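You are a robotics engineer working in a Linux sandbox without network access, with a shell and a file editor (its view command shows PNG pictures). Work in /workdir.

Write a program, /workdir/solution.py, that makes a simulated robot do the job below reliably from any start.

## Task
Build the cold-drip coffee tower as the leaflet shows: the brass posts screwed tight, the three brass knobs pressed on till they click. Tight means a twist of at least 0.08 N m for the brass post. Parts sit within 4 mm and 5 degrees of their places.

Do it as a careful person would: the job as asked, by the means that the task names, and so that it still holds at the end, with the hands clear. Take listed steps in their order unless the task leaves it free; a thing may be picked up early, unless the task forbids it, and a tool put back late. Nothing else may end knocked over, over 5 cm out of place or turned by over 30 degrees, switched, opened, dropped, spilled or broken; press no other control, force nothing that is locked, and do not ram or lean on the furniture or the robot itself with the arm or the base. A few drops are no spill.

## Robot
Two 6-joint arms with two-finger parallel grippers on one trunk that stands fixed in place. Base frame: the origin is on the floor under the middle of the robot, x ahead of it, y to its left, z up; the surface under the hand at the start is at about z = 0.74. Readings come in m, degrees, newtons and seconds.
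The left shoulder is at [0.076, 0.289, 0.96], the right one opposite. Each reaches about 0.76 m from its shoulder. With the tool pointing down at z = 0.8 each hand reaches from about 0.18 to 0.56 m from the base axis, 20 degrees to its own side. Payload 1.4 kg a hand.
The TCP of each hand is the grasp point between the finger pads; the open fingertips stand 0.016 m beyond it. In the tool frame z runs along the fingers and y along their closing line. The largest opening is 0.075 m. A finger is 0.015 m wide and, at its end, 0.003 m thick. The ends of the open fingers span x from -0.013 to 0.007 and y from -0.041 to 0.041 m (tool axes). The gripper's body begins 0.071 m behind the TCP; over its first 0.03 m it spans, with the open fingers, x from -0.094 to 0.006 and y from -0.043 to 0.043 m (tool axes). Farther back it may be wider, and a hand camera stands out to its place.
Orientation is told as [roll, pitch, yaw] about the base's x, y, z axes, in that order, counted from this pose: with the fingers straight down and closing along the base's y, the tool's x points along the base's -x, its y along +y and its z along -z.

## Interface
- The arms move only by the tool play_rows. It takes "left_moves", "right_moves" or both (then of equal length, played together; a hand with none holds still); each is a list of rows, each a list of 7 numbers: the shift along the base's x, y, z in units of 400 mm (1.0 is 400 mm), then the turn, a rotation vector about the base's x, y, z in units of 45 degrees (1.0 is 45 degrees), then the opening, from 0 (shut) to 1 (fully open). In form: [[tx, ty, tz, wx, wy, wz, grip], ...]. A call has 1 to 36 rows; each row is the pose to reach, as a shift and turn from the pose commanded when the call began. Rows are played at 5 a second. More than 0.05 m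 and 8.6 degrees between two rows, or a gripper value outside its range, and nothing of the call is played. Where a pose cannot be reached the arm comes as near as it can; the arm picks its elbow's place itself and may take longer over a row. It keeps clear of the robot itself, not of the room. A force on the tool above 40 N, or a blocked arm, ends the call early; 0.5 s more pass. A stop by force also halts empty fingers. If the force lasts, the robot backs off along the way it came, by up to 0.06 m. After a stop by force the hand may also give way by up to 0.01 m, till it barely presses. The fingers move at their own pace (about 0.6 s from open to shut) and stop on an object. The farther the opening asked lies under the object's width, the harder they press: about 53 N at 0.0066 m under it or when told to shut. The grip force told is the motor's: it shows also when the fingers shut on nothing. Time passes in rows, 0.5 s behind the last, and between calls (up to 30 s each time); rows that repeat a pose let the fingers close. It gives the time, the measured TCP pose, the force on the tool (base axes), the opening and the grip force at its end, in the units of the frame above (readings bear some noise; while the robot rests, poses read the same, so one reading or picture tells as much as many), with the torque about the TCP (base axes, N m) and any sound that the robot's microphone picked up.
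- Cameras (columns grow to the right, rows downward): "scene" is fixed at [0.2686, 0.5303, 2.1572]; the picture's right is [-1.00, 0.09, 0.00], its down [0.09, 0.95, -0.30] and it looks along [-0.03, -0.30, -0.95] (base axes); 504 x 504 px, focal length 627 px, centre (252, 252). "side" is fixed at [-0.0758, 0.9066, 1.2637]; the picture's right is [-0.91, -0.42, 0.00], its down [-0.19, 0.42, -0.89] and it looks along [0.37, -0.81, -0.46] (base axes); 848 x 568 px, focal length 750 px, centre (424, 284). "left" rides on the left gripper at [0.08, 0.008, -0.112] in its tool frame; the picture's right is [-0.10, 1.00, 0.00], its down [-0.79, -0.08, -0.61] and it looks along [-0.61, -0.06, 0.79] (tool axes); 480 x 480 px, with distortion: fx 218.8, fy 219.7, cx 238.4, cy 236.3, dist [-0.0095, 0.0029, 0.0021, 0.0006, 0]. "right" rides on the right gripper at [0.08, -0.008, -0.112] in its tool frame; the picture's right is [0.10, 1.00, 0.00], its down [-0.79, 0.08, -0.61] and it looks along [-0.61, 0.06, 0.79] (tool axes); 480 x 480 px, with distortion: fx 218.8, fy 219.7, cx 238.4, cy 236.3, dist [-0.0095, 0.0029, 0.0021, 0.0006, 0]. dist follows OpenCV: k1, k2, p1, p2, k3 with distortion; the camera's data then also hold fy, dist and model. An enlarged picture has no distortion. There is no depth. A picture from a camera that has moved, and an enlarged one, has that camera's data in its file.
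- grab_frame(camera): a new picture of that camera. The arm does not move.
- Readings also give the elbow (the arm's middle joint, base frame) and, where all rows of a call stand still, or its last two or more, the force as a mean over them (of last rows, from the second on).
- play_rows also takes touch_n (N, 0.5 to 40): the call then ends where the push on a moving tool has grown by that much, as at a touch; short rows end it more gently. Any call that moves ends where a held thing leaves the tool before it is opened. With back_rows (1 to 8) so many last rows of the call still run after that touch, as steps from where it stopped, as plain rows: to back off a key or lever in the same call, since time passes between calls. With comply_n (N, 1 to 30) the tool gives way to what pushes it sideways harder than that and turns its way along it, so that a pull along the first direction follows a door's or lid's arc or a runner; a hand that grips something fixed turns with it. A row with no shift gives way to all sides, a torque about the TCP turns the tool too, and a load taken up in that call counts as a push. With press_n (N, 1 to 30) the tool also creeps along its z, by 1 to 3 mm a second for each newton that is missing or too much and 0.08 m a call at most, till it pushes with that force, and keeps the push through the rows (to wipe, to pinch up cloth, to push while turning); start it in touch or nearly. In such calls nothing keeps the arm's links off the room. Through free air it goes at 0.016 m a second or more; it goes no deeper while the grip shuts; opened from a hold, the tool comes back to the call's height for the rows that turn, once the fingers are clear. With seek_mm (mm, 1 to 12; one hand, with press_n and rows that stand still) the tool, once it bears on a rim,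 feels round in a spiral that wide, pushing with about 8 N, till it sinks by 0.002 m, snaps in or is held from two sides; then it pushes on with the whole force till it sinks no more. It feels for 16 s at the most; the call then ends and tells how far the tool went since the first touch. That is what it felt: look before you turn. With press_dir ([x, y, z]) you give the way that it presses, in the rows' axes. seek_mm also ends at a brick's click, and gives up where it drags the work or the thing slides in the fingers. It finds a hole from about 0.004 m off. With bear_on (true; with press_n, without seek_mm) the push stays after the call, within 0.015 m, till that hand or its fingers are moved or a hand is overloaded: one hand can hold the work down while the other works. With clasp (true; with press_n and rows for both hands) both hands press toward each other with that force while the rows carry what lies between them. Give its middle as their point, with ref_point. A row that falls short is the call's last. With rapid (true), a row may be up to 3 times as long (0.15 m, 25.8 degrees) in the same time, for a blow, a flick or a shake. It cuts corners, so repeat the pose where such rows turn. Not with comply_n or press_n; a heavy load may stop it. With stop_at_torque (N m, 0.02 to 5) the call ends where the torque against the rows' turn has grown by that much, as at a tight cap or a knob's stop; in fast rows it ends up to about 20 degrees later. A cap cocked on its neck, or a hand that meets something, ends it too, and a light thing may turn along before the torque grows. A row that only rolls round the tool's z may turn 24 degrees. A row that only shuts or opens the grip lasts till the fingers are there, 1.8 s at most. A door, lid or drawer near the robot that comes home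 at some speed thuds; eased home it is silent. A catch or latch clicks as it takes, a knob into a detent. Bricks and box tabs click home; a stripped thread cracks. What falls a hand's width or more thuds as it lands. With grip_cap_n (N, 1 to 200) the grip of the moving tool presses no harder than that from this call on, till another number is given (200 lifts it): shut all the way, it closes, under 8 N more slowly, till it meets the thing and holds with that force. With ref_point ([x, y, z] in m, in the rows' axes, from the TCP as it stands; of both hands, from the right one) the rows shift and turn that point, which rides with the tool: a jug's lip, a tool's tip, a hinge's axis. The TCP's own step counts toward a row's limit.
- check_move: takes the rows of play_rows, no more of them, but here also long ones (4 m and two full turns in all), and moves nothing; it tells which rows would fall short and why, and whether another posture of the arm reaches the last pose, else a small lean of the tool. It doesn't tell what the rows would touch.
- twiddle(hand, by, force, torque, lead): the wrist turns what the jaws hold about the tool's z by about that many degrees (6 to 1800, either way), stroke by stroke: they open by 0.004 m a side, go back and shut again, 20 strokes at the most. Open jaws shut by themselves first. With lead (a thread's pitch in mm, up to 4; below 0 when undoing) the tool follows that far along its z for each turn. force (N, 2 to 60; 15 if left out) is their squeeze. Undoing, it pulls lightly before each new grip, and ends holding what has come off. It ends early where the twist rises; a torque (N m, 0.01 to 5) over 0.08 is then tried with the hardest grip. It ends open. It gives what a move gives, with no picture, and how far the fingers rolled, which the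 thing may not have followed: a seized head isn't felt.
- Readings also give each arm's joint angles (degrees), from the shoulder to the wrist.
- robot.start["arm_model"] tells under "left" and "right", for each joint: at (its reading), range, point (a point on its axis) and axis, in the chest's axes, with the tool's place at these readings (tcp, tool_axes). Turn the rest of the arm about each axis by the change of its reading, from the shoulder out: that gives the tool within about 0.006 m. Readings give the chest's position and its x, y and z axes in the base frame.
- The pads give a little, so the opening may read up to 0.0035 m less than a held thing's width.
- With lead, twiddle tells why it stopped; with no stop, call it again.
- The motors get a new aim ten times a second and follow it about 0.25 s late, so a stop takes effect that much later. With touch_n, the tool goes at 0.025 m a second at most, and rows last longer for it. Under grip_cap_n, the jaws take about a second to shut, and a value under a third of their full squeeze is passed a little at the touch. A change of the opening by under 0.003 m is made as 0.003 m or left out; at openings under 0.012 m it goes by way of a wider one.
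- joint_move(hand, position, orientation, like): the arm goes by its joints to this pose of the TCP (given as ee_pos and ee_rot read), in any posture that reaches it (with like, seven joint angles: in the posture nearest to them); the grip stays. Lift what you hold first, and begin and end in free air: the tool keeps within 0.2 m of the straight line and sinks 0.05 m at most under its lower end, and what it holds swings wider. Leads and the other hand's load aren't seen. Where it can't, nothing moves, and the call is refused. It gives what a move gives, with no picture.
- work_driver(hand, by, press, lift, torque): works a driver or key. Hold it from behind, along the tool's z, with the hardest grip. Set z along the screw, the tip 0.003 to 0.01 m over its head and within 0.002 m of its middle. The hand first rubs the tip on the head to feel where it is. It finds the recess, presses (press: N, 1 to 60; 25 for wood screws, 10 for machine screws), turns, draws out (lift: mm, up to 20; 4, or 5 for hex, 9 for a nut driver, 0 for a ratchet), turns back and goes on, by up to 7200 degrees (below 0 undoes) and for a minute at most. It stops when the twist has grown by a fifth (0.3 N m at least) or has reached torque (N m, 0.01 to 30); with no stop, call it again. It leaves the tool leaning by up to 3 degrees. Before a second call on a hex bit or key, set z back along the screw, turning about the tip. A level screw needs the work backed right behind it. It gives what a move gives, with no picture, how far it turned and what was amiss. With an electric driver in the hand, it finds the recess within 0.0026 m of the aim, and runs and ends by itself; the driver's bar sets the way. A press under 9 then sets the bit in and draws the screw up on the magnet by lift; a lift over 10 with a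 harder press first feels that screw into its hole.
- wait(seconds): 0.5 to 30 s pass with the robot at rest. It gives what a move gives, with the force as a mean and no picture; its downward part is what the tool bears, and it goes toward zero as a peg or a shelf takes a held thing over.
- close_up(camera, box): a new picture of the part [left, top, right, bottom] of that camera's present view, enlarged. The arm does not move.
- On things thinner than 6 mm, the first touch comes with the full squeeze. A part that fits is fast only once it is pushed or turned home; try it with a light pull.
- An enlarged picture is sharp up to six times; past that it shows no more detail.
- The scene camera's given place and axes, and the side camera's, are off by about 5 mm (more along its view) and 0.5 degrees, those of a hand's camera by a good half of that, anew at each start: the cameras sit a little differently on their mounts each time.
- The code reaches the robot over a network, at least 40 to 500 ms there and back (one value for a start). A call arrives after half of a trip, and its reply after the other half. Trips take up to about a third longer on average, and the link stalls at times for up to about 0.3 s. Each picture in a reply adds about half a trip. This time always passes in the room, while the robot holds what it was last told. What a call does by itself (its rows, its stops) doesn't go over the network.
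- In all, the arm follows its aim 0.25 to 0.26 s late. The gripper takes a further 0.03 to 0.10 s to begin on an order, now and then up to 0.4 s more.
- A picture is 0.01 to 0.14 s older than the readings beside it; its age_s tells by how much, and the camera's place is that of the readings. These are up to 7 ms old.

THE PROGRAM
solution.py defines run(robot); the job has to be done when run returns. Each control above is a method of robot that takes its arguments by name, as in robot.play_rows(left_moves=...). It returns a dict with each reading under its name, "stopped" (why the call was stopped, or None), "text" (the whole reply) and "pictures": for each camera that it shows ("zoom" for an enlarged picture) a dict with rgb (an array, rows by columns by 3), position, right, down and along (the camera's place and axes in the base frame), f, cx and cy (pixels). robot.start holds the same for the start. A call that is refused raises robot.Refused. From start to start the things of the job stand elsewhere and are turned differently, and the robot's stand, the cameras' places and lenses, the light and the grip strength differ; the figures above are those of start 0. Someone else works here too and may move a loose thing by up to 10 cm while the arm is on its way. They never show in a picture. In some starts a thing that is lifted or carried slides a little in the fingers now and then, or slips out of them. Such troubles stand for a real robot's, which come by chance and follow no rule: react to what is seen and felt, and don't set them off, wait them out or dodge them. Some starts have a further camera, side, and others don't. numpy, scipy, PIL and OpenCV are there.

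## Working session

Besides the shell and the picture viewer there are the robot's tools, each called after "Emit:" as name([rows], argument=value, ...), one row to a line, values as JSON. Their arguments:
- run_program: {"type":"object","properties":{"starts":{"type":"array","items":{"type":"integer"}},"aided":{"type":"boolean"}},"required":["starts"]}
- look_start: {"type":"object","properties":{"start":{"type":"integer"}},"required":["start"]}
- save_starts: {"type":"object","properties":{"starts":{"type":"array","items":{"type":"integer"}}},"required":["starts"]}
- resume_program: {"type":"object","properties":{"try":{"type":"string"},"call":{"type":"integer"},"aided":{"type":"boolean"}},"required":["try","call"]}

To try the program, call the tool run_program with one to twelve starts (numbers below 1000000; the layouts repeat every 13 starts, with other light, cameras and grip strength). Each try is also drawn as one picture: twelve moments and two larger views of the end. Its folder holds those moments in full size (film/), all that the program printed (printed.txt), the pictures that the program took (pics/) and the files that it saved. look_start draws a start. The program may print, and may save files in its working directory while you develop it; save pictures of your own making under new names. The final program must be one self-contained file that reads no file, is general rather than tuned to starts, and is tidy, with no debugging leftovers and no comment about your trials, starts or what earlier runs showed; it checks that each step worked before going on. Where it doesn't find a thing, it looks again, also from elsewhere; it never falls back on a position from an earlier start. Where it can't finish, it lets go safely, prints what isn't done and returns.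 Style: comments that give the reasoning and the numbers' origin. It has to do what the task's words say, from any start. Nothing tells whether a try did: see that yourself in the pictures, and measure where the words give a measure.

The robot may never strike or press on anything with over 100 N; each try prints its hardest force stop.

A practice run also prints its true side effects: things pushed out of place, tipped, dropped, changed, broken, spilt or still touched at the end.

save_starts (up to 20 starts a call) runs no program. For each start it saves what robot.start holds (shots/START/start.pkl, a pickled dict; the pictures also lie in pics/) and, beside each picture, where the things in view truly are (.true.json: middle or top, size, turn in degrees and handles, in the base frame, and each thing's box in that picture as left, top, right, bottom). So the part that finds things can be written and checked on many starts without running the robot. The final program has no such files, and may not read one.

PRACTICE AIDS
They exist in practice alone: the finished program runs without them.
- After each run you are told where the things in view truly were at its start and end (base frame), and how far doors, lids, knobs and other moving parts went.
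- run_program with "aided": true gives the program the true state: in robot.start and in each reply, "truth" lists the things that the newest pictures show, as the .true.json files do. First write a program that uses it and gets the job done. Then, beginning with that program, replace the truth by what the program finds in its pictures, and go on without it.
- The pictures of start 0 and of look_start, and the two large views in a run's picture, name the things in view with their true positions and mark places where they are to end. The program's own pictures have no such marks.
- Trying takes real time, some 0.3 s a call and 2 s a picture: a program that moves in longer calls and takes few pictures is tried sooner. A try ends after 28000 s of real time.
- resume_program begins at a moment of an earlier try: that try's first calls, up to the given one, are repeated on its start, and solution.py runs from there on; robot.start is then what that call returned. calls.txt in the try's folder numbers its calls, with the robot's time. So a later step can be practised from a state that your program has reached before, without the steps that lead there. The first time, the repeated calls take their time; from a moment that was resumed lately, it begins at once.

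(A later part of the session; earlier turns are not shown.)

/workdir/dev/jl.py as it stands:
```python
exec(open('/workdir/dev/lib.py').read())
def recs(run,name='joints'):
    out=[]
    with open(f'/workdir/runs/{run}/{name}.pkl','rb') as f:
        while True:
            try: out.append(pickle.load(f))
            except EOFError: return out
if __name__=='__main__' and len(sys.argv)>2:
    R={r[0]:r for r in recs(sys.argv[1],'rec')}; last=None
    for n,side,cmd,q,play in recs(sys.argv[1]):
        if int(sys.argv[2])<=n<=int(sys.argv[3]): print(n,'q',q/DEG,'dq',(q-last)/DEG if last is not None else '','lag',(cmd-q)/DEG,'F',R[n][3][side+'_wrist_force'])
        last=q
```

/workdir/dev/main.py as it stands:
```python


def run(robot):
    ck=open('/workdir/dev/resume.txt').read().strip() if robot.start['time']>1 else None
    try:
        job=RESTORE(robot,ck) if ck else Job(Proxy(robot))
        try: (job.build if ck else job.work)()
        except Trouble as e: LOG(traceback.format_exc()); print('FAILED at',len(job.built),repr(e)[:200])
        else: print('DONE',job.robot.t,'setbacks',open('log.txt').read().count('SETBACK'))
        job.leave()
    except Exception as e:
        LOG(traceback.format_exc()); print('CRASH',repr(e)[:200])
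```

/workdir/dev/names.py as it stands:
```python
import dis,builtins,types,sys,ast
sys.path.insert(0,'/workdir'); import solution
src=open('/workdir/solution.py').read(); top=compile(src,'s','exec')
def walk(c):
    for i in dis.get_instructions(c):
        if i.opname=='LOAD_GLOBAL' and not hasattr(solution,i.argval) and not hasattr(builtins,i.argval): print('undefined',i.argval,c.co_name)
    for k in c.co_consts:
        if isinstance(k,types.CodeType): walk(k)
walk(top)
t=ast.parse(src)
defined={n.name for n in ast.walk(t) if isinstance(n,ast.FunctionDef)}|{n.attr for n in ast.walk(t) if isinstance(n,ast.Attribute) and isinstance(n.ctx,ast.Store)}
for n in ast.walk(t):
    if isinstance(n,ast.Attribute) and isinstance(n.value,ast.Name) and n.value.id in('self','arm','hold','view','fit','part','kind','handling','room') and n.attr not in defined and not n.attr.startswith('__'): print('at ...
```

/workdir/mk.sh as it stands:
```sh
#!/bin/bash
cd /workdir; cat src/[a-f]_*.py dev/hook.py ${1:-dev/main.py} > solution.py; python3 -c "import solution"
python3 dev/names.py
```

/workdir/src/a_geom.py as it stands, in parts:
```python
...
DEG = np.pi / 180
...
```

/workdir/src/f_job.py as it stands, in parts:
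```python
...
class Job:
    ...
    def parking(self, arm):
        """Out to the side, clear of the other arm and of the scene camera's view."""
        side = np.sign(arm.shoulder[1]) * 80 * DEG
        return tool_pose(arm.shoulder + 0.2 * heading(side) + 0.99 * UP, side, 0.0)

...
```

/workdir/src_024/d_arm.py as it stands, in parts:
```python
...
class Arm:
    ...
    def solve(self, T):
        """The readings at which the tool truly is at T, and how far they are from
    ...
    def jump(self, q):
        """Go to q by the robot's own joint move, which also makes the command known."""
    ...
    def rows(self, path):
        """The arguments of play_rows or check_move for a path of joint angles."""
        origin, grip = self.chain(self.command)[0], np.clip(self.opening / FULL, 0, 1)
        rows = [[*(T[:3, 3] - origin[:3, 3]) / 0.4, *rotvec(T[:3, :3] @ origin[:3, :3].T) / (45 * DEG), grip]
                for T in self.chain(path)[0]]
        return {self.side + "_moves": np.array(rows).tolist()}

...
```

```bash
cd /workdir; cat > dev/an61.py <<'EOF'
exec(open('/workdir/dev/jl.py').read().split("if __name__")[0])
import re
A=[];B=[];E=[]
for d in sorted(_g.glob('/workdir/runs/026*')+_g.glob('/workdir/runs/024*')):
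    run=os.path.basename(d); J=recs(run); L=open(d+'/log.txt').read().split('\n')
    tr={int(l[1:].split()[0]) for l in L if '] travel' in l}; prev={}
    for i,(n,side,cmd,q,play) in enumerate(J):
        if run=='026_start67' and n>316: break
        if n-1 in tr and not (i+1<len(J) and J[i+1][0]==n+1 and abs(J[i+1][3]-q).max()>8*DEG and J[i+1][1]==side):
            A.append(abs(cmd-q)/DEG)
            if abs(cmd-q).max()>3.2*DEG: print('end',run,n,side,(cmd-q)/DEG,q/DEG)
            if side in prev:
                B.append(prev[side][0])
                if prev[side][0].max()>3.2: print('start',run,n,side,prev[side])
        prev[side]=(abs(cmd-q)/DEG,q/DEG); E.append(np.r_[q[2]/DEG,abs(cmd-q)/DEG])
for X in (A,B): print(len(X)); print(np.percentile(X,[50,90,99,99.9,100],axis=0))
E=np.array(E)
for a,b in ((0,22),(22,24),(24,26),(26,30),(30,35)): m=(E[:,0]>a)&(E[:,0]<=b); print(a,b,m.sum(),np.median(E[m,1:],axis=0) if m.any() else '',E[m,1:].max(0) if m.any() else '')
EOF
python3 dev/an61.py
```

```text
end 024_start52 65 right [-54.15  -9.63  -3.49  15.08   9.93  37.59] [-25.22   4.36 109.94  65.38  80.11 -36.51]
start 024_start52 109 right (array([54.15,  9.63,  3.49, 15.08,  9.93, 37.59]), array([-25.22,   4.36, 109.94,  65.38,  80.11, -36.51]))
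end 024_start52 142 right [ 59.63  20.73 -13.46 -18.12  -4.86  -8.48] [  8.68  23.74  78.87  62.44  83.41 -11.4 ]
end 024_start52 235 right [ 17.83  12.2   -8.32 -22.68 -10.37 -62.89] [51.56 38.44 65.79 61.17 87.18 45.41]
end 024_start52 432 left [-78.05 -22.18  21.72  -1.18   4.36  62.01] [ -0.07  16.43  85.74  78.62  85.18 -57.5 ]
start 024_start52 472 left (array([78.05, 22.18, 21.72,  1.18,  4.36, 62.01]), array([ -0.07,  16.43,  85.74,  78.62,  85.18, -57.5 ]))
end 024_start52 581 left [ 36.19  20.68 -38.95   1.6   12.32 -58.96] [ 25.9   17.7   98.23  74.33  98.9  -43.8 ]
end 024_start52 601 left [-15.58 -15.11  38.1  -19.88 -10.52  63.86] [ 45.71   3.7  101.72  71.72  99.29 -31.1 ]
end 024_start52 625 right [ 35.58  33.25 -13.79 -25.68   0.91   1.21] [24.81  8.43 89.44 67.32 89.2  -1.2 ]
end 024_start52 671 left [ 36.2   13.01 -27.21  -1.84  15.16 -63.45] [ 38.96  12.93 105.61  71.68  96.02 -35.71]
end 024_start52 690 left [-48.5    2.83  28.94 -39.07  -4.85  65.81] [ 28.01  10.65 111.75  45.61 105.48 -31.99]
start 024_start52 694 left (array([48.5 ,  2.83, 28.94, 39.07,  4.85, 65.81]), array([ 28.01,  10.65, 111.75,  45.61, 105.48, -31.99]))
end 024_start52 734 right [ 23.86  37.22   1.74 -42.37   1.57   2.48] [30.3   2.29 96.11 65.71 93.9  10.5 ]
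start 024_start52 738 right (array([23.86, 37.22,  1.74, 42.37,  1.57,  2.48]), array([30.3 ,  2.29, 96.11, 65.71, 93.9 , 10.5 ]))
end 024_start52 825 right [ 29.51   1.38  -5.19 -13.72  25.36 -72.41] [ 39.53   0.49 115.7   80.32  93.57 -23.69]
end 024_start52 848 right [-40.84  20.09   8.84 -40.03 -14.81  40.1 ] [ 25.53  -2.89 108.42  65.71 102.28 -44.59]
end 024_start53 244 left [-12.44  -6.92  23.5  -24.62   5.03  54.68] [ 24.56  29.86  72.53  71.09  86.87 -51.1 ]
end 024_start53 336 left [-15.03   0.94   7.55 -16.77   3.18  52.23] [ 19.33  21.6   89.05  63.15  86.69 -56.21]
end 024_start53 432 left [-71.09 -22.56  21.77  -0.58   4.46  60.29] [-10.35  17.    85.6   78.4   86.88 -60.2 ]
end 024_start53 434 right [ 39.16  26.95 -18.23 -25.13   3.9    4.01] [-13.63  35.01  71.33  46.52  96.71   4.1 ]
end 024_start53 455 right [-80.64 -29.51  22.24  39.65   3.8    2.42] [ 0.85 22.86 85.86 39.89 86.32 -4.81]
start 024_start53 457 left (array([71.09, 22.56, 21.77,  0.58,  4.46, 60.29]), array([-10.35,  17.  ,  85.6 ,  78.4 ,  86.88, -60.2 ]))
end 024_start53 520 right [ 36.46  34.42 -25.43 -19.2   -3.82  -6.  ] [ -6.65  25.83  78.56  57.14  82.82 -15.5 ]
start 024_start53 520 right (array([80.64, 29.51, 22.24, 39.65,  3.8 ,  2.42]), array([ 0.85, 22.86, 85.86, 39.89, 86.32, -4.81]))
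end 024_start53 699 right [ 34.05  33.7  -20.24 -24.47   6.4    9.31] [ -6.04  22.56  89.95  46.97 104.92  19.19]
end 024_start54 145 right [ 48.94  17.1   -8.76 -19.35  -0.9   -3.33] [ 7.07 24.17 79.71 59.03 88.01 -1.7 ]
end 024_start54 178 left [ 39.59  34.24 -38.26   0.99   9.96  23.96] [  2.28  26.87  67.86  76.78 110.41  51.1 ]
start 024_start54 281 left (array([0.08, 2.18, 3.01, 4.5 , 0.01, 0.2 ]), array([ 30.96,  61.57,  28.61,  76.14,  60.81, -75.59]))
end 024_start54 323 left [-82.13 -25.25  26.24  18.31  -1.32  -1.8 ] [ 1.33 18.34 81.48 57.32 91.63  1.79]
end 024_start54 325 right [ 42.26  26.5  -21.44  -4.45  -3.11 -46.67] [-13.35  15.19  86.1   81.91  85.57 -63.79]
start 024_start54 392 left (array([82.13, 25.25, 26.24, 18.31,  1.32,  1.8 ]), array([ 1.33, 18.34, 81.48, 57.32, 91.63,  1.79]))
end 024_start54 486 left [-75.66 -19.89  20.25  -1.5    2.95  63.52] [ -5.14  12.98  87.47  76.29  88.13 -62.8 ]
end 024_start54 500 right [ 22.77  28.12 -46.08  18.77   0.42   2.91] [ 14.43   0.79 125.35  30.37 107.09  33.01]
start 024_start54 512 left (array([75.66, 19.89, 20.25,  1.5 ,  2.95, 63.52]), array([ -5.14,  12.98,  87.47,  76.29,  88.13, -62.8 ]))
end 024_start54 577 left [ 30.92  35.5  -30.77 -15.28   3.17   5.85] [-14.63  30.63  67.04  58.93  95.91   9.9 ]
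start 024_start54 582 left (array([0.11, 5.18, 2.42, 4.99, 0.04, 0.27]), array([16.48, 70.37, 18.56, 64.05, 98.7 , 14.9 ]))
end 024_start54 661 left [ 47.17  27.42 -11.43 -27.46   1.54   3.09] [ 9.79 16.41 89.16 51.15 92.91  4.5 ]
end 024_start54 666 left [-83.21 -28.69  27.68  18.68  -1.99  -3.  ] [ 2.41 21.78 80.04 56.95 92.3   3.  ]
start 024_start54 676 left (array([83.21, 28.69, 27.68, 18.68,  1.99,  3.  ]), array([ 2.41, 21.78, 80.04, 56.95, 92.3 ,  3.  ]))
end 024_start54 743 left [ 30.77  32.47 -23.71 -19.23   2.98   5.79] [-14.89  26.18  74.33  55.95  95.9    9.6 ]
end 024_start54 829 left [ 33.14  34.56 -25.3  -24.32   6.44   8.07] [-13.01  26.7   77.22  45.12 104.5   15.1 ]
end 024_start54 834 left [-64.76 -34.27  42.34  17.42 -13.01 -14.1 ] [-16.05  27.36  65.38  58.21 103.32  14.09]
start 024_start54 844 left (array([64.76, 34.27, 42.34, 17.42, 13.01, 14.1 ]), array([-16.05,  27.36,  65.38,  58.21, 103.32,  14.09]))
end 024_start55 397 left [-13.74  -4.98  17.41 -23.67   3.23  52.7 ] [ 12.09  29.09  78.57  62.98  86.   -51.1 ]
end 024_start55 512 left [-67.98 -24.86  29.44  -4.31   5.25  51.5 ] [ -8.84  22.08  75.8   83.01  84.62 -45.2 ]
end 024_start55 514 right [ 33.9   36.13 -25.21 -29.22  -3.52  -5.17] [-8.26 25.38 83.49 40.5  81.92 -0.21]
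end 024_start55 536 left [ 41.04  28.11 -14.38 -24.65  -0.62  -1.81] [ 5.53 21.01 84.27 56.46 87.79  1.6 ]
start 024_start55 536 left (array([67.98, 24.86, 29.44,  4.31,  5.25, 51.5 ]), array([ -8.84,  22.08,  75.8 ,  83.01,  84.62, -45.2 ]))
end 024_start55 889 left [ 34.23  39.03 -13.72 -38.24   1.03  -0.39] [15.36 19.21 71.69 57.58 88.12  2.8 ]
end 024_start56 147 right [ 52.5   29.23 -25.43 -12.95  -3.11  -6.55] [ -3.03  17.68  83.29  64.1   82.31 -16.4 ]
end 024_start56 287 right [ 53.17  28.57 -23.66  -4.5   -3.25 -43.89] [ -9.51  14.89  85.1   79.3   82.91 -67.  ]
end 024_start56 390 right [ 53.75  12.59  -1.2   -9.68  -3.57 -46.24] [-16.01   8.85  97.69  72.44  83.21 -64.01]
end 024_start56 734 right [-72.58  -8.72   9.93  17.02   5.88   7.56] [-11.41   2.76  97.6   59.76  81.81 -14.1 ]
end 024_start56 795 left [-66.26 -20.94  29.89   7.86   4.78  10.94] [-7.71 15.52 78.23 75.41 86.81 -4.5 ]
start 024_start56 797 right (array([72.58,  8.72,  9.93, 17.02,  5.88,  7.56]), array([-11.41,   2.76,  97.6 ,  59.76,  81.81, -14.1 ]))
end 024_start58 65 right [-53.98 -14.61   4.31  13.49   9.76  36.93] [-25.5   10.71 101.7   64.7   78.9  -37.8 ]
start 024_start58 110 right (array([53.98, 14.61,  4.31, 13.49,  9.76, 36.93]), array([-25.5 ,  10.71, 101.7 ,  64.7 ,  78.9 , -37.8 ]))
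end 024_start58 145 right [ 54.41  27.64 -22.81 -13.93  -3.69  -8.2 ] [  3.2   16.6   85.42  65.32  83.   -14.6 ]
end 024_start58 344 left [-11.24 -13.83  26.41 -23.79   8.67  66.26] [ 34.72  10.41 101.49  60.18  90.09 -42.1 ]
end 024_start58 374 right [ 51.26  10.1    2.03 -10.18  -3.38 -48.95] [-13.7    6.49 101.2   73.41  84.1  -62.3 ]
end 024_start58 444 right [ -8.1   20.86  -7.17 -27.21  -6.31 -51.13] [19.02 19.52 91.8  52.69 85.39 32.5 ]
end 024_start58 537 left [ 40.54  26.16 -10.51 -26.35   0.95  -0.18] [-7.1  30.19 79.06 52.97 90.4   4.2 ]
end 024_start58 568 left [-76.86 -23.68  22.68  18.66   0.78   3.42] [-0.32 17.51 85.55 61.04 89.11  1.7 ]
end 024_start58 570 right [ 46.86  23.06  -6.74 -23.22  -0.74  -1.8 ] [17.25 14.09 87.5  63.1  86.22 -5.61]
start 024_start58 669 left (array([76.86, 23.68, 22.68, 18.66,  0.78,  3.42]), array([-0.32, 17.51, 85.55, 61.04, 89.11,  1.7 ]))
end 024_start58 680 left [ 25.51  12.38 -17.9   -3.31 -16.67 -33.5 ] [ 18.22  20.81  80.71  58.1  101.99  31.2 ]
end 024_start58 700 left [-71.07 -16.37  23.03  10.79   2.69   4.82] [-6.11 10.19 85.19 68.9  87.21  0.3 ]
start 024_start58 778 left (array([71.07, 16.37, 23.03, 10.79,  2.69,  4.82]), array([-6.11, 10.19, 85.19, 68.9 , 87.21,  0.3 ]))
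end 024_start59 11 left [ 60.2   30.4  -34.43  -2.71   0.17  -0.19] [-5.29 30.88 66.1  73.12 89.5   0.  ]
start 024_start59 16 left (array([60.2 , 30.4 , 34.43,  2.71,  0.17,  0.19]), array([-5.29, 30.88, 66.1 , 73.12, 89.5 ,  0.  ]))
end 024_start59 144 right [ 57.55  17.61  -7.91 -18.07  -5.66 -13.18] [ -9.26  14.75  90.68  62.72  83.48 -13.29]
end 024_start59 232 right [ 14.74   6.13  -0.74 -15.16 -11.04 -73.26] [37.78 36.14 67.32 67.36 87.   41.19]
end 024_start59 363 right [ 52.77   9.16   3.08 -10.19  -3.2  -51.33] [-14.03   4.37 103.82  72.65  86.22 -61.99]
end 024_start59 455 right [-57.5   -8.99  -0.33  16.22  15.81  36.73] [-23.72   3.56 106.51  61.15  74.71 -33.4 ]
end 024_start59 457 left [ 40.17  21.04  -5.53 -25.97   0.28  -0.45] [-7.77 26.25 93.23 42.56 87.59  4.1 ]
end 024_start59 492 left [-80.84 -29.69  29.19  18.49   3.85   6.9 ] [ 1.99 25.21 77.34 61.23 83.7  -1.8 ]
start 024_start59 494 right (array([57.5 ,  8.99,  0.33, 16.22, 15.81, 36.73]), array([-23.72,   3.56, 106.51,  61.15,  74.71, -33.4 ]))
start 024_start59 643 left (array([80.84, 29.69, 29.19, 18.49,  3.85,  6.9 ]), array([ 1.99, 25.21, 77.34, 61.23, 83.7 , -1.8 ]))
end 024_start59 682 left [-80.48 -19.15  26.83  14.1    5.07   7.19] [ 1.63 14.67 79.7  65.62 82.48 -2.1 ]
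start 024_start59 759 left (array([80.48, 19.15, 26.83, 14.1 ,  5.07,  7.19]), array([ 1.63, 14.67, 79.7 , 65.62, 82.48, -2.1 ]))
end 024_start60 174 left [-75.45 -30.23  33.07  21.83  -0.96   2.42] [-0.17 25.18 74.3  58.31 91.33  5.29]
end 024_start60 176 right [ 46.74  32.41 -35.13  -5.52 -17.8  -35.29] [-27.72  26.4   72.97  75.87  71.21 -31.21]
start 024_start60 294 left (array([75.45, 30.23, 33.07, 21.83,  0.96,  2.42]), array([-0.17, 25.18, 74.3 , 58.31, 91.33,  5.29]))
end 024_start60 453 right [ 43.94  27.55 -23.46  -4.11  -3.2  -47.84] [-10.19  15.97  85.47  84.19  84.2  -64.9 ]
end 024_start60 575 left [ 38.82  28.67 -13.75 -24.56 -14.32 -25.1 ] [-26.93  26.9   86.87  56.07  73.41 -23.91]
end 024_start60 609 left [-78.77 -25.89  25.66  18.86 -17.51 -21.82] [  3.15  20.84  81.71  61.28 107.88  28.81]
start 024_start60 703 left (array([78.77, 25.89, 25.66, 18.86, 17.51, 21.82]), array([  3.15,  20.84,  81.71,  61.28, 107.88,  28.81]))
end 024_start60 770 left [-22.62  23.95   7.09 -27.64  13.87  23.54] [ 18.41  30.27  67.47  59.09 108.2   32.7 ]
end 024_start60 783 left [ 16.87  15.37 -22.15   0.21 -23.23 -34.4 ] [13.32 33.43 60.41 61.29 93.49 13.9 ]
end 024_start60 803 left [-62.01 -22.74  31.52  10.59  13.03  16.91] [-13.61  17.69  75.85  69.55  78.1   -9.2 ]
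end 024_start60 805 right [ 38.3   42.62 -12.37 -41.94   1.38  -0.77] [11.13  9.06 92.76 54.9  87.09 -2.2 ]
start 024_start60 981 right (array([0.06, 1.04, 3.27, 2.16, 0.12, 0.1 ]), array([31.3 , 39.89, 24.6 , 81.61, 89.3 ,  0.3 ]))
end 024_start61 11 left [ 48.84  23.53 -21.33 -13.44  -0.02   0.22] [-12.94  26.    77.92  60.53  89.68   0.21]
start 024_start61 16 left (array([48.84, 23.53, 21.33, 13.44,  0.02,  0.22]), array([-12.94,  26.  ,  77.92,  60.53,  89.68,   0.21]))
end 024_start61 34 left [-74.67 -10.69  -3.96  42.26  -0.62  -2.89] [ -8.4    5.29 109.77  35.98  89.6   -2.4 ]
start 024_start61 73 left (array([74.67, 10.69,  3.96, 42.26,  0.62,  2.89]), array([ -8.4 ,   5.29, 109.77,  35.98,  89.6 ,  -2.4 ]))
end 024_start61 194 left [-76.8  -28.2   31.75  26.74   1.55  -0.89] [-6.28 22.8  75.11 51.51 88.19 -4.4 ]
end 024_start61 196 right [ 49.37  34.36 -37.7   -7.48 -19.75 -25.49] [-31.32  28.52  70.27  68.75  69.71 -38.11]
end 024_start61 340 right [-78.88 -33.44  36.8   11.05 -25.8  -41.04] [ -7.91  25.17  72.86  66.88 116.61  30.3 ]
start 024_start61 342 left (array([76.8 , 28.2 , 31.75, 26.74,  1.55,  0.89]), array([-6.28, 22.8 , 75.11, 51.51, 88.19, -4.4 ]))
end 024_start61 495 left [-10.61 -16.85  39.67 -34.65  17.88  44.29] [ 18.    28.82  73.65  59.03  75.3  -39.31]
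end 024_start61 556 left [-79.67 -28.11  31.26  15.66   1.14  -0.99] [-3.4  22.71 75.59 62.58 88.6  -4.3 ]
end 024_start61 558 right [ 46.95  31.71 -29.51  -2.13  -3.37 -41.99] [-16.28  17.1   81.75  81.64  86.9  -68.41]
start 024_start61 558 right (array([78.88, 33.44, 36.8 , 11.05, 25.8 , 41.04]), array([ -7.91,  25.17,  72.86,  66.88, 116.61,  30.3 ]))
end 024_start61 649 right [-76.02 -23.91  16.8   26.22   1.49  -3.24] [-10.77  15.64  92.87  51.71  90.09  -7.5 ]
start 024_start61 651 left (array([79.67, 28.11, 31.26, 15.66,  1.14,  0.99]), array([-3.4 , 22.71, 75.59, 62.58, 88.6 , -4.3 ]))
end 024_start61 688 left [-73.41 -30.32  32.97  16.27   5.56   6.33] [ -9.67  24.92  73.89  61.97  84.19 -10.9 ]
start 024_start61 690 right (array([76.02, 23.91, 16.8 , 26.22,  1.49,  3.24]), array([-10.77,  15.64,  92.87,  51.71,  90.09,  -7.5 ]))
end 024_start61 781 right [-73.25 -26.95  36.79  14.04  -1.27  -5.75] [-13.54  18.67  72.87  63.89  92.08  -4.99]
start 024_start61 783 left (array([73.41, 30.32, 32.97, 16.27,  5.56,  6.33]), array([ -9.67,  24.92,  73.89,  61.97,  84.19, -10.9 ]))
end 024_start61 878 left [-71.9  -21.17  26.39  23.37   9.66   2.93] [-11.18  15.77  80.46  54.88  80.09  -7.5 ]
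start 024_start61 880 right (array([73.25, 26.95, 36.79, 14.04,  1.27,  5.75]), array([-13.54,  18.67,  72.87,  63.89,  92.08,  -4.99]))
end 024_start61 946 right [-80.29 -25.58  37.57  10.85  -2.19  -5.94] [-6.5  17.31 72.09 67.08 93.   -4.8 ]
end 024_start61 948 left [ 29.62  37.48  -7.75 -42.78  -5.26  -3.55] [ -5.72  30.72  64.57  47.85  73.71 -14.8 ]
start 024_start61 948 left (array([71.9 , 21.17, 26.39, 23.37,  9.66,  2.93]), array([-11.18,  15.77,  80.46,  54.88,  80.09,  -7.5 ]))
end 024_start61 989 left [-76.64 -20.3   20.58  31.87  -3.63  -5.18] [-6.44 14.9  86.27 46.38 92.61 -0.1 ]
start 024_start61 991 right (array([80.29, 25.58, 37.57, 10.85,  2.19,  5.94]), array([-6.5 , 17.31, 72.09, 67.08, 93.  , -4.8 ]))
end 024_start62 40 right [ 51.38  22.64 -19.86 -13.67   0.12  -0.67] [-9.28 24.26 81.11 58.73 89.59  0.5 ]
start 024_start62 45 right (array([51.38, 22.64, 19.86, 13.67,  0.12,  0.67]), array([-9.28, 24.26, 81.11, 58.73, 89.59,  0.5 ]))
end 024_start62 424 left [-14.09   4.47   5.78 -18.93   2.84  57.25] [  6.81  33.83  67.53  76.41  87.19 -60.3 ]
end 024_start62 526 left [-62.54 -20.56  20.14  -1.23   3.6   64.53] [-16.1   20.98  81.95  81.87  88.51 -59.21]
end 024_start62 528 right [ 39.82  28.5  -18.01 -26.78   4.12   4.86] [-15.38  31.52  74.3   45.29  98.29   4.9 ]
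end 024_start62 550 right [-70.43 -27.42   9.03  46.61  -1.29  -3.06] [-11.38  14.69 103.92  32.62  93.19   0.4 ]
end 024_start62 552 left [ 39.12  30.29 -20.23 -20.56   3.16   5.  ] [-1.94 25.8  77.3  61.   96.81 13.4 ]
start 024_start62 552 left (array([62.54, 20.56, 20.14,  1.23,  3.6 , 64.53]), array([-16.1 ,  20.98,  81.95,  81.87,  88.51, -59.21]))
end 024_start62 613 right [ 35.26  42.6  -26.03 -33.87 -11.35  -7.07] [ -8.    25.38  79.26  39.07  67.5  -18.3 ]
start 024_start62 613 right (array([70.43, 27.42,  9.03, 46.61,  1.29,  3.06]), array([-11.38,  14.69, 103.92,  32.62,  93.19,   0.4 ]))
end 024_start62 618 right [-65.06 -44.01  41.06  34.64  22.27  14.37] [-16.75  31.28  71.89  44.6   70.41 -16.3 ]
< truncated lines 129-187 >
...-29.63  -3.64  -4.54] [-10.16  24.53  84.42  40.7   82.19  -1.7 ]
end 026_start68 580 left [ 42.46  28.61 -15.67 -23.77   1.22   1.94] [ 4.38 21.45 83.8  56.44 91.61  6.2 ]
end 026_start68 715 right [-74.86 -23.16  24.27  23.61   2.41   5.34] [-2.42 15.26 85.98 58.14 87.71  1.2 ]
start 026_start68 923 right (array([74.86, 23.16, 24.27, 23.61,  2.41,  5.34]), array([-2.42, 15.26, 85.98, 58.14, 87.71,  1.2 ]))
end 026_start68 962 left [ 35.86  39.51 -15.25 -37.44   0.84   0.99] [13.73 19.1  72.5  57.1  88.19  1.1 ]
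end 026_start69 146 right [ 52.07  29.12 -25.11 -13.07  -3.29  -6.99] [ -2.51  17.26  83.86  63.89  82.4  -15.9 ]
end 026_start69 293 right [ 52.37  28.32 -23.79  -4.05  -3.22 -44.76] [ -8.32  14.9   85.58  78.88  82.81 -67.1 ]
end 026_start69 402 right [ 52.73  12.49  -1.33  -9.61  -3.5  -46.94] [-14.96   9.28  97.3   72.72  83.08 -64.49]
end 026_start69 542 left [-65.33 -27.61  25.8   19.39   4.77  12.27] [-6.95 21.54 83.   63.97 86.78 -4.1 ]
start 026_start69 776 left (array([65.33, 27.61, 25.8 , 19.39,  4.77, 12.27]), array([-6.95, 21.54, 83.  , 63.97, 86.78, -4.1 ]))
end 026_start69 842 right [ 52.53  19.99 -11.45 -19.46   1.32   3.66] [ 5.24 26.7  77.88 54.68 90.22 -0.11]
end 026_start69 918 right [-12.89  22.28 -17.33  -0.01   3.27  38.7 ] [-1.04 40.32 70.   63.09 94.12 54.4 ]
end 026_start69 929 right [ -3.47   2.99   4.37  -6.46 -20.14 -93.93] [-18.14  59.15  52.27  66.7   76.71  -1.  ]
end 026_start69 943 right [ -7.22   0.68   4.11  -0.78 -16.57  94.96] [-27.53  59.56  58.16  63.18  43.7  -16.  ]
end 026_start69 999 left [ 40.84   3.36 -17.9    8.99 -22.87 -39.84] [ -1.3   37.69  68.36  54.16 108.3   29.6 ]
end 026_start69 1113 left [-66.2  -21.23  30.23   8.35   4.36  11.57] [-6.08 15.16 78.58 75.01 87.19 -3.4 ]
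end 026_start70 145 right [ 42.3   27.81 -23.17 -15.34  -0.91  -1.74] [ 4.48 19.41 82.69 57.08 89.87 -2.59]
end 026_start70 388 right [ 50.91  14.29  -3.4   -9.25  -3.62 -48.39] [-12.8    9.67  96.38  74.51  87.51 -59.4 ]
end 026_start70 567 right [-13.95  15.18  -5.12  11.46 -23.32  46.54] [-8.25 39.41 81.   40.79 64.29 39.5 ]
end 026_start70 606 left [ 32.32  52.45 -37.   -26.9   -4.61  -8.55] [-10.1   20.79  76.22  63.63  77.8  -18.2 ]
end 026_start70 779 right [ 38.58  36.75 -22.13 -23.92   0.67   0.54] [16.67 13.23 81.78 62.76 93.31  3.2 ]
end 026_start70 824 left [ 14.87   9.7  -12.77  -9.55 -15.41 -40.17] [ 24.83  34.17  57.31  76.23 100.19  28.2 ]
start 026_start70 1016 right (array([0.05, 0.18, 0.59, 6.57, 0.01, 0.04]), array([36.17, 37.63, 19.49, 87.76, 94.38,  3.41]))
end 026_start71 65 right [-55.44 -14.94   4.88  13.55   9.8   34.95] [-27.04  10.42 101.61  64.9   78.93 -39.11]
start 026_start71 108 right (array([55.44, 14.94,  4.88, 13.55,  9.8 , 34.95]), array([-27.04,  10.42, 101.61,  64.9 ,  78.93, -39.11]))
end 026_start71 141 right [ 49.8   26.35 -21.84 -13.29   1.77   4.11] [ 9.98 18.67 83.22 63.87 90.51  2.7 ]
end 026_start71 387 right [ 52.75  10.21   1.62 -10.12  -3.49 -46.64] [-15.31   6.69 101.13  73.45  84.21 -63.31]
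end 026_start71 609 left [-76.15 -27.37  25.37  16.77   2.09   3.75] [-4.82 20.63 83.33 62.91 87.81 -2.  ]
end 026_start71 642 left [ 37.5   36.62 -27.7  -16.82   0.75   1.24] [-4.38 27.12 78.8  59.98 90.19  3.8 ]
start 026_start71 642 left (array([76.15, 27.37, 25.37, 16.77,  2.09,  3.75]), array([-4.82, 20.63, 83.33, 62.91, 87.81, -2.  ]))
end 026_start71 673 right [ 58.56  25.69  -9.83 -24.31  -3.    -5.93] [  4.77  12.5   88.77  65.87  84.42 -12.51]
end 026_start71 803 left [ 25.28  12.39 -17.77  -3.53 -16.87 -34.45] [ 18.37  20.13  81.26  58.31 102.01  31.3 ]
end 026_start72 11 left [ 60.39  30.5  -35.51  -1.99   0.02  -0.21] [-4.64 30.8  66.63 72.93 89.62 -0.1 ]
start 026_start72 16 left (array([60.39, 30.5 , 35.51,  1.99,  0.02,  0.21]), array([-4.64, 30.8 , 66.63, 72.93, 89.62, -0.1 ]))
end 026_start72 40 left [-75.45  -7.31  -6.8   40.1    1.28   3.45] [ -2.4    3.71 111.45  39.74  86.2    2.5 ]
start 026_start72 76 left (array([75.45,  7.31,  6.8 , 40.1 ,  1.28,  3.45]), array([ -2.4 ,   3.71, 111.45,  39.74,  86.2 ,   2.5 ]))
end 026_start72 144 right [ 50.25  17.65  -9.96 -12.93   1.08   3.34] [-0.19 20.56 82.69 66.33 91.9  10.5 ]
end 026_start72 358 right [-56.68 -10.65   4.02   9.23   3.79  32.48] [-22.65   4.15 104.24  68.19  86.73 -27.11]
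end 026_start72 392 right [ 51.85   9.75   2.69 -10.39  -3.48 -52.22] [-13.2    3.71 104.32  72.81  86.5  -61.  ]
start 026_start72 392 right (array([56.68, 10.65,  4.02,  9.23,  3.79, 32.48]), array([-22.65,   4.15, 104.24,  68.19,  86.73, -27.11]))
end 026_start72 493 right [-56.12  -9.43   0.41  16.1   16.01  37.27] [-23.21   2.94 107.86  61.32  74.51 -31.9 ]
end 026_start72 495 left [ 39.56  21.17  -6.05 -25.86   0.22  -0.7 ] [-7.2  26.37 93.2  42.81 88.1   4.2 ]
end 026_start72 531 left [-80.29 -29.08  28.79  18.52   2.7    6.84] [ 2.44 25.48 76.91 61.32 84.78 -0.9 ]
start 026_start72 533 right (array([56.12,  9.43,  0.41, 16.1 , 16.01, 37.27]), array([-23.21,   2.94, 107.86,  61.32,  74.51, -31.9 ]))
start 026_start72 722 left (array([80.29, 29.08, 28.79, 18.52,  2.7 ,  6.84]), array([ 2.44, 25.48, 76.91, 61.32, 84.78, -0.9 ]))
end 026_start72 754 left [-79.75 -17.98  24.35  16.79   5.58   8.05] [ 1.89 14.39 81.34 63.05 81.9  -2.1 ]
end 026_start73 171 left [-75.21 -29.76  32.14  22.25   0.27   0.95] [-2.11 24.85 75.13 57.86 90.9   5.  ]
end 026_start73 173 right [ 47.68  32.4  -34.49  -6.61 -17.97 -33.8 ] [-28.62  26.05  72.98  76.21  71.5  -32.3 ]
start 026_start73 304 right (array([0.08, 1.36, 3.47, 2.02, 0.01, 0.1 ]), array([ 32.84,  62.56,  31.39,  75.92, 122.29,  61.1 ]))
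start 026_start73 305 left (array([75.21, 29.76, 32.14, 22.25,  0.27,  0.95]), array([-2.11, 24.85, 75.13, 57.86, 90.9 ,  5.  ]))
end 026_start73 490 left [-78.34 -24.4   27.15  12.88   0.99   3.84] [ 1.02 19.49 80.12 67.23 90.19  2.1 ]
end 026_start73 492 right [ 44.5   27.41 -22.3   -4.85  -3.1  -46.04] [-11.41  15.37  85.48  84.41  84.01 -66.2 ]
end 026_start73 619 left [ 39.74  28.14 -13.23 -24.41 -14.46 -23.86] [-27.85  27.33  86.74  55.62  73.63 -25.1 ]
start 026_start73 619 left (array([78.34, 24.4 , 27.15, 12.88,  0.99,  3.84]), array([ 1.02, 19.49, 80.12, 67.23, 90.19,  2.1 ]))
end 026_start73 647 left [-83.21 -28.76  29.59  17.39 -19.4  -25.77] [  5.9   23.85  77.68  62.72 109.81  31.  ]
start 026_start73 662 left (array([83.21, 28.76, 29.59, 17.39, 19.4 , 25.77]), array([  5.9 ,  23.85,  77.68,  62.72, 109.81,  31.  ]))
end 026_start73 892 left [-20.81  23.54   5.68 -25.9   13.91  23.79] [ 16.37  30.75  68.95  57.28 108.21  32.49]
end 026_start73 907 left [ 19.64   5.37  -8.08  -4.91 -25.45 -41.03] [12.1  40.95 51.31 63.25 99.8  21.7 ]
end 026_start73 928 left [-63.42 -21.43  29.83  11.58  10.58  15.74] [-13.9   16.52  77.44  68.52  80.6   -9.8 ]
end 026_start73 930 right [ 24.47  39.82  -8.49 -39.47   1.35   0.11] [24.99 11.06 90.38 51.7  87.2  -3.3 ]
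start 026_start73 934 right (array([24.47, 39.82,  8.49, 39.47,  1.35,  0.11]), array([24.99, 11.06, 90.38, 51.7 , 87.2 , -3.3 ]))
start 026_start73 1016 left (array([63.42, 21.43, 29.83, 11.58, 10.58, 15.74]), array([-13.9 ,  16.52,  77.44,  68.52,  80.6 ,  -9.8 ]))
end 026_start73 1039 right [ 35.72  27.04  -8.06 -26.53 -12.46 -24.53] [-22.22  10.86 110.71  51.84  67.41 -39.5 ]
start 026_start73 1141 right (array([0.14, 1.93, 3.31, 1.47, 0.07, 0.17]), array([30.53, 42.28, 18.31, 85.53, 86.99, -2.8 ]))
end 026_start74 11 left [ 49.31  22.58 -19.8  -13.52   0.28  -0.01] [-12.01  24.84  80.32  58.79  89.8    0.2 ]
start 026_start74 16 left (array([49.31, 22.58, 19.8 , 13.52,  0.28,  0.01]), array([-12.01,  24.84,  80.32,  58.79,  89.8 ,   0.2 ]))
end 026_start74 34 left [-73.52 -10.6   -3.7   41.9    0.46  -1.16] [ -8.37   5.85 109.14  36.11  89.43  -1.81]
start 026_start74 73 left (array([73.52, 10.6 ,  3.7 , 41.9 ,  0.46,  1.16]), array([ -8.37,   5.85, 109.14,  36.11,  89.43,  -1.81]))
end 026_start74 170 left [-69.01 -33.2   32.82  28.67   1.9    0.95] [-12.88  28.45  73.67  49.34  87.99  -3.2 ]
end 026_start74 172 right [ 38.82  36.51 -32.76 -12.39 -14.96 -21.34] [-20.81  28.14  61.71  75.99  65.71 -42.5 ]
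end 026_start74 334 right [-66.15 -27.83  21.66  33.89  -0.77  -1.7 ] [-16.    19.7   87.72  44.22  91.5   -5.4 ]
start 026_start74 336 left (array([69.01, 33.2 , 32.82, 28.67,  1.9 ,  0.95]), array([-12.88,  28.45,  73.67,  49.34,  87.99,  -3.2 ]))
end 026_start74 522 left [-78.94 -27.96  31.77  15.41  -0.59  -2.66] [-2.95 23.22 74.71 62.6  89.72 -0.3 ]
end 026_start74 524 right [ 44.66  31.62 -29.22  -2.12  -3.33 -43.  ] [-14.83  17.15  81.4   81.86  86.81 -68.41]
start 026_start74 524 right (array([66.15, 27.83, 21.66, 33.89,  0.77,  1.7 ]), array([-16.  ,  19.7 ,  87.72,  44.22,  91.5 ,  -5.4 ]))
start 026_start74 630 left (array([78.94, 27.96, 31.77, 15.41,  0.59,  2.66]), array([-2.95, 23.22, 74.71, 62.6 , 89.72, -0.3 ]))
end 026_start74 664 left [-72.86 -28.03  28.83  18.55   3.78   4.25] [-9.03 23.29 77.65 59.46 86.11 -6.5 ]
end 026_start74 759 right [-69.37 -21.79  26.6   24.31   1.81   0.41] [-12.78  13.66  82.78  53.81  89.69  -6.8 ]
start 026_start74 761 left (array([72.86, 28.03, 28.83, 18.55,  3.78,  4.25]), array([-9.03, 23.29, 77.65, 59.46, 86.11, -6.5 ]))
end 026_start74 850 left [-72.5  -24.74  33.38  15.8    4.7    3.95] [-9.39 19.99 73.11 62.21 85.19 -6.2 ]
end 026_start74 852 right [ 43.55  22.49  12.64 -49.85   2.     2.62] [  4.37   5.72 116.76  26.46  94.77  -1.69]
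start 026_start74 852 right (array([69.37, 21.79, 26.6 , 24.31,  1.81,  0.41]), array([-12.78,  13.66,  82.78,  53.81,  89.69,  -6.8 ]))
end 026_start75 40 right [ 52.78  23.7  -21.44 -13.34  -0.03  -0.62] [-7.92 26.45 76.93 60.9  89.71  0.4 ]
start 026_start75 45 right (array([52.78, 23.7 , 21.44, 13.34,  0.03,  0.62]), array([-7.92, 26.45, 76.93, 60.9 , 89.71,  0.4 ]))
start 026_start75 292 left (array([0.12, 2.73, 3.38, 1.52, 0.01, 0.01]), array([ 20.66,  67.44,  17.42,  85.9 ,  64.01, -60.2 ]))
end 026_start75 515 right [ 38.89  25.6  -15.68 -25.98   3.6    3.72] [-14.45  34.37  72.09  44.31  98.59   6.4 ]
end 026_start75 540 right [-68.45 -22.11   2.87  49.34  -0.81  -0.85] [-10.91  16.57 104.02  28.63  92.71   0.9 ]
end 026_start75 542 left [ 36.7   31.74 -21.74 -20.39   2.9    2.97] [ 0.13 24.51 78.5  60.99 97.09 15.5 ]
end 026_start75 547 left [-71.97 -29.26  32.42  15.96  -5.34  -6.69] [-2.9  23.8  75.41 65.71 96.7  15.4 ]
start 026_start75 557 left (array([71.97, 29.26, 32.42, 15.96,  5.34,  6.69]), array([-2.9 , 23.8 , 75.41, 65.71, 96.7 , 15.4 ]))
start 026_start75 590 right (array([68.45, 22.11,  2.87, 49.34,  0.81,  0.85]), array([-10.91,  16.57, 104.02,  28.63,  92.71,   0.9 ]))
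end 026_start75 623 right [ 37.3   22.08 -12.26 -20.19  -3.5   -6.12] [-12.84  30.89  74.81  54.81  87.18  -8.49]
end 026_start75 645 right [-67.41 -29.34  20.37  28.26  -0.69   0.46] [-11.95  23.8   86.52  49.71  92.58   0.3 ]
end 026_start75 647 left [ 36.84  33.82 -25.55 -18.39   2.99   3.02] [ 0.41 27.09 73.5  63.21 97.3  16.  ]
end 026_start75 689 left [ 26.19 -26.28  33.99  -7.76  34.72  42.56] [  6.62  54.22  58.82  35.01  75.2  -17.4 ]
start 026_start75 737 right (array([67.41, 29.34, 20.37, 28.26,  0.69,  0.46]), array([-11.95,  23.8 ,  86.52,  49.71,  92.58,   0.3 ]))
end 026_start75 811 right [ 35.12  55.3  -42.84 -28.34 -12.88  -8.64] [ -8.67  22.23  75.38  51.06  60.69 -25.9 ]
end 026_start75 827 right [ 0.43  2.22 -3.48  0.96  0.18  0.83] [ 25.7   75.97  35.37  21.98  47.41 -35.7 ]
end 026_start75 842 right [ 0.33  2.6  -4.07  1.41  0.14  0.76] [ 26.03  75.12  36.9   20.89  47.6  -35.4 ]
start 026_start75 842 right (array([0.04, 0.41, 3.69, 2.6 , 0.03, 0.19]), array([ 25.72,  70.7 ,  40.2 ,  21.2 ,  45.9 , -34.9 ]))
end 026_start75 857 right [ 0.38  2.42 -3.54  1.04  0.13  0.8 ] [ 25.82  75.3   36.38  21.37  47.51 -35.6 ]
start 026_start75 857 right (array([0.03, 0.1 , 3.86, 2.67, 0.01, 0.21]), array([ 25.77,  70.7 ,  41.2 ,  20.8 ,  47.01, -34.8 ]))
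start 026_start75 872 right (array([0.02, 0.22, 3.7 , 2.24, 0.  , 0.2 ]), array([ 25.58,  70.01,  42.73,  19.22,  46.1 , -34.  ]))
start 026_start75 887 right (array([0.04, 0.72, 4.79, 3.25, 0.04, 0.32]), array([ 25.62,  69.91,  42.67,  19.06,  47.02, -34.31]))
end 026_start75 902 right [ 0.35  2.42 -3.47  1.22  0.54  0.79] [ 25.85  75.35  36.23  21.21  47.09 -35.6 ]
start 026_start75 902 right (array([0.13, 0.14, 3.5 , 2.14, 0.07, 0.21]), array([ 25.64,  71.27,  39.3 ,  21.97,  46.72, -34.51]))
end 026_start75 917 right [ 0.37  1.83 -3.3   2.05  0.48 -0.06] [ 25.89  75.64  36.93  21.02  47.2  -35.4 ]
start 026_start75 917 right (array([0.03, 0.28, 3.26, 2.18, 0.  , 0.2 ]), array([ 25.58,  70.51,  41.39,  19.99,  46.21, -34.8 ]))
end 026_start75 932 right [-64.57 -44.74  44.07  30.05  28.78  22.16] [-14.79  39.2   62.82  47.92  63.9  -21.4 ]
start 026_start75 932 right (array([0.05, 0.22, 3.48, 2.4 , 0.01, 0.09]), array([ 25.5 ,  69.29,  43.98,  18.28,  46.5 , -33.7 ]))
end 026_start76 37 right [ 54.66  23.01 -20.53 -13.61  -0.27  -0.33] [-4.81 25.1  79.62 59.62 89.9  -0.  ]
start 026_start76 42 right (array([54.66, 23.01, 20.53, 13.61,  0.27,  0.33]), array([-4.81, 25.1 , 79.62, 59.62, 89.9 , -0.  ]))
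end 026_start76 529 right [ 42.43  28.32 -19.71 -22.56   0.54   0.85] [-11.34  34.6   71.83  49.83  91.11  -0.9 ]
end 026_start76 600 right [-83.47 -27.49  30.    21.28   2.18   1.93] [ 2.19 19.19 79.66 57.57 89.3  -3.7 ]
end 026_start76 700 left [ 16.8  -13.07  20.65 -13.71 -15.65 -32.43] [-2.2  28.94 68.4  64.67 94.8  12.2 ]
end 026_start76 794 right [ 47.86  22.1    8.15 -42.73   3.46   5.08] [  9.02  11.56 105.56  38.83  97.79   7.5 ]
start 026_start76 794 right (array([83.47, 27.49, 30.  , 21.28,  2.18,  1.93]), array([ 2.19, 19.19, 79.66, 57.57, 89.3 , -3.7 ]))
end 026_start76 837 right [-83.77 -20.48  30.11  13.08  -1.49  -3.39] [ 2.5  12.18 79.55 65.76 92.2   0.9 ]
start 026_start76 858 right (array([83.77, 20.48, 30.11, 13.08,  1.49,  3.39]), array([ 2.5 , 12.18, 79.55, 65.76, 92.2 ,  0.9 ]))
end 026_start76 892 right [-83.91 -26.08  40.82  13.86  -3.37  -3.99] [ 2.63 17.78 68.84 64.99 94.08  1.5 ]
end 026_start76 894 left [ 39.01  32.92  -2.07 -43.84   1.53   0.82] [15.89 36.5  50.91 65.51 91.7   0.1 ]
1885
[[ 0.27  0.65  0.54  0.45  0.3   0.29]
 [17.45  8.89  4.    3.84  0.77  0.86]
 [80.29 35.6  36.79 38.44 16.58 57.52]
 [85.05 45.64 44.3  46.93 29.24 75.65]
 [88.23 55.3  51.48 49.85 34.72 94.96]]
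1837
[[ 0.16  0.72  0.59  0.38  0.12  0.11]
 [ 0.46  1.24  1.31  0.89  0.53  0.53]
 [78.92 28.96 29.94 23.52  4.91 19.63]
 [85.22 37.64 38.14 43.06 19.87 64.49]
 [88.23 44.01 42.34 49.34 25.8  65.81]]
0 22 8 [0.1  1.67 2.07 1.49 0.02 0.07] [0.21 5.18 4.34 6.57 0.12 0.27]
22 24 2 [0.04 0.62 1.14 0.7  0.02 0.05] [0.06 1.18 1.82 1.36 0.03 0.09]
24 26 2 [0.04 1.95 4.03 5.15 0.07 0.09] [0.06 2.86 4.79 8.15 0.12 0.1 ]
26 30 14 [0.04 0.62 1.04 0.7  0.27 0.2 ] [0.36 2.18 3.01 4.5  0.75 0.63]
30 35 38 [0.14 0.51 0.78 0.54 0.35 0.28] [0.47 2.39 3.47 2.02 0.74 0.73]
```

```bash
cd /workdir; cat > dev/m_self.py <<'EOF'


def run(robot):
    job=Job(robot); out=open('out.txt','w')
    for arm in job.arms: arm.jump(arm.solve(job.parking(arm))[0])
    arm=job.arms[0]
    for J2,J3 in ((20,60),):
      for j5 in (40,60,75,90,105,120,140):
        for j6 in range(-115,116,23):
            q0=DEG*np.array([0,J2,J3,40,j5,j6]); J4=np.arange(42,88,2.5)
            path=np.vstack([np.linspace(arm.command,q0,10)[1:],[q0+DEG*(a-40)*np.eye(6)[3] for a in J4]])
            t=robot.check_move(**arm.rows(path))['text']; print('CM',j5,j6,repr(t),file=out,flush=True)
    arm.jump(DEG*np.array([10,30,46,61.5,62.8,-71.6]))
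    for q in ([10,30,46,70,62.8,-71.6],[10,30,46,76,62.8,-71.6],[10,30,46,82,62.8,-71.6],[10,30,46,87,62.8,-71.6],[10,30,46,60,62.8,-71.6]):
        q=DEG*np.array(q); path=np.linspace(arm.command,q,6)[1:]; r=robot.play_rows(**arm.rows(path)); arm.command=q; print('PR',q/DEG,repr(r['text']),file=out,flush=True)
EOF
./mk.sh dev/m_self.py
```

```text
attr? fit any 1082
```

Emit:
run_program(starts=[67])

```text
start 67: the program ran to its end; ended at 30 s after 85 calls; force stops 0; side effects: none; picture: runs/027_start67/film.png
truly, at the start (base frame, m): tower base middle [0.434, -0.037, 0.754], turned 67.0 degrees; black post middle [0.346, 0.254, 0.799], turned -115.0 degrees; black post middle [0.324, 0.207, 0.799], turned -115.0 degrees; black post middle [0.302, 0.16, 0.799], turned -115.0 degrees; dark shelf middle [0.549, 0.176, 0.745], turned 171.0 degrees; pale shelf middle [0.534, 0.347, 0.745], turned 148.0 degrees; glass carafe middle [0.34, -0.352, 0.774], turned 107.0 degrees; grounds cup middle [0.477, -0.201, 0.764], turned -159.0 degrees; drip screen middle [0.344, -0.197, 0.75], turned 87.0 degrees; blue water tank middle [0.574, -0.249, 0.779], turned -180.0 degrees; tank lid middle [0.512, -0.378, 0.755], turned 84.0 degrees; brass post middle [0.397, 0.23, 0.81], turned -115.0 degrees; brass knob middle [0.582, -0.065, 0.75], turned -3.0 degrees; brass post middle [0.375, 0.183, 0.81], turned -115.0 degrees; brass knob middle [0.294, -0.086, 0.75], turned 71.0 degrees; brass post middle [0.352, 0.136, 0.81], turned -115.0 degrees
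truly, at the end (base frame, m): tower base middle [0.434, -0.037, 0.754], turned 67.0 degrees; black post middle [0.346, 0.254, 0.799], turned -115.0 degrees; black post middle [0.324, 0.207, 0.799], turned -115.0 degrees; black post middle [0.302, 0.16, 0.799], turned -115.0 degrees; dark shelf middle [0.549, 0.176, 0.745], turned 171.0 degrees; pale shelf middle [0.534, 0.347, 0.745], turned 148.0 degrees; glass carafe middle [0.34, -0.352, 0.774], turned 107.0 degrees; grounds cup middle [0.477, -0.201, 0.764], turned -159.0 degrees; drip screen middle [0.344, -0.197, 0.75], turned 87.0 degrees; blue water tank middle [0.574, -0.249, 0.779], turned -180.0 degrees; tank lid middle [0.512, -0.378, 0.755], turned 84.0 degrees; brass post middle [0.397, 0.23, 0.81], turned -115.0 degrees; brass knob middle [0.582, -0.065, 0.75], turned -3.0 degrees; brass post middle [0.375, 0.183, 0.81], turned -115.0 degrees; brass knob middle [0.294, -0.086, 0.75], turned 71.0 degrees; brass post middle [0.352, 0.136, 0.81], turned -115.0 degrees
```

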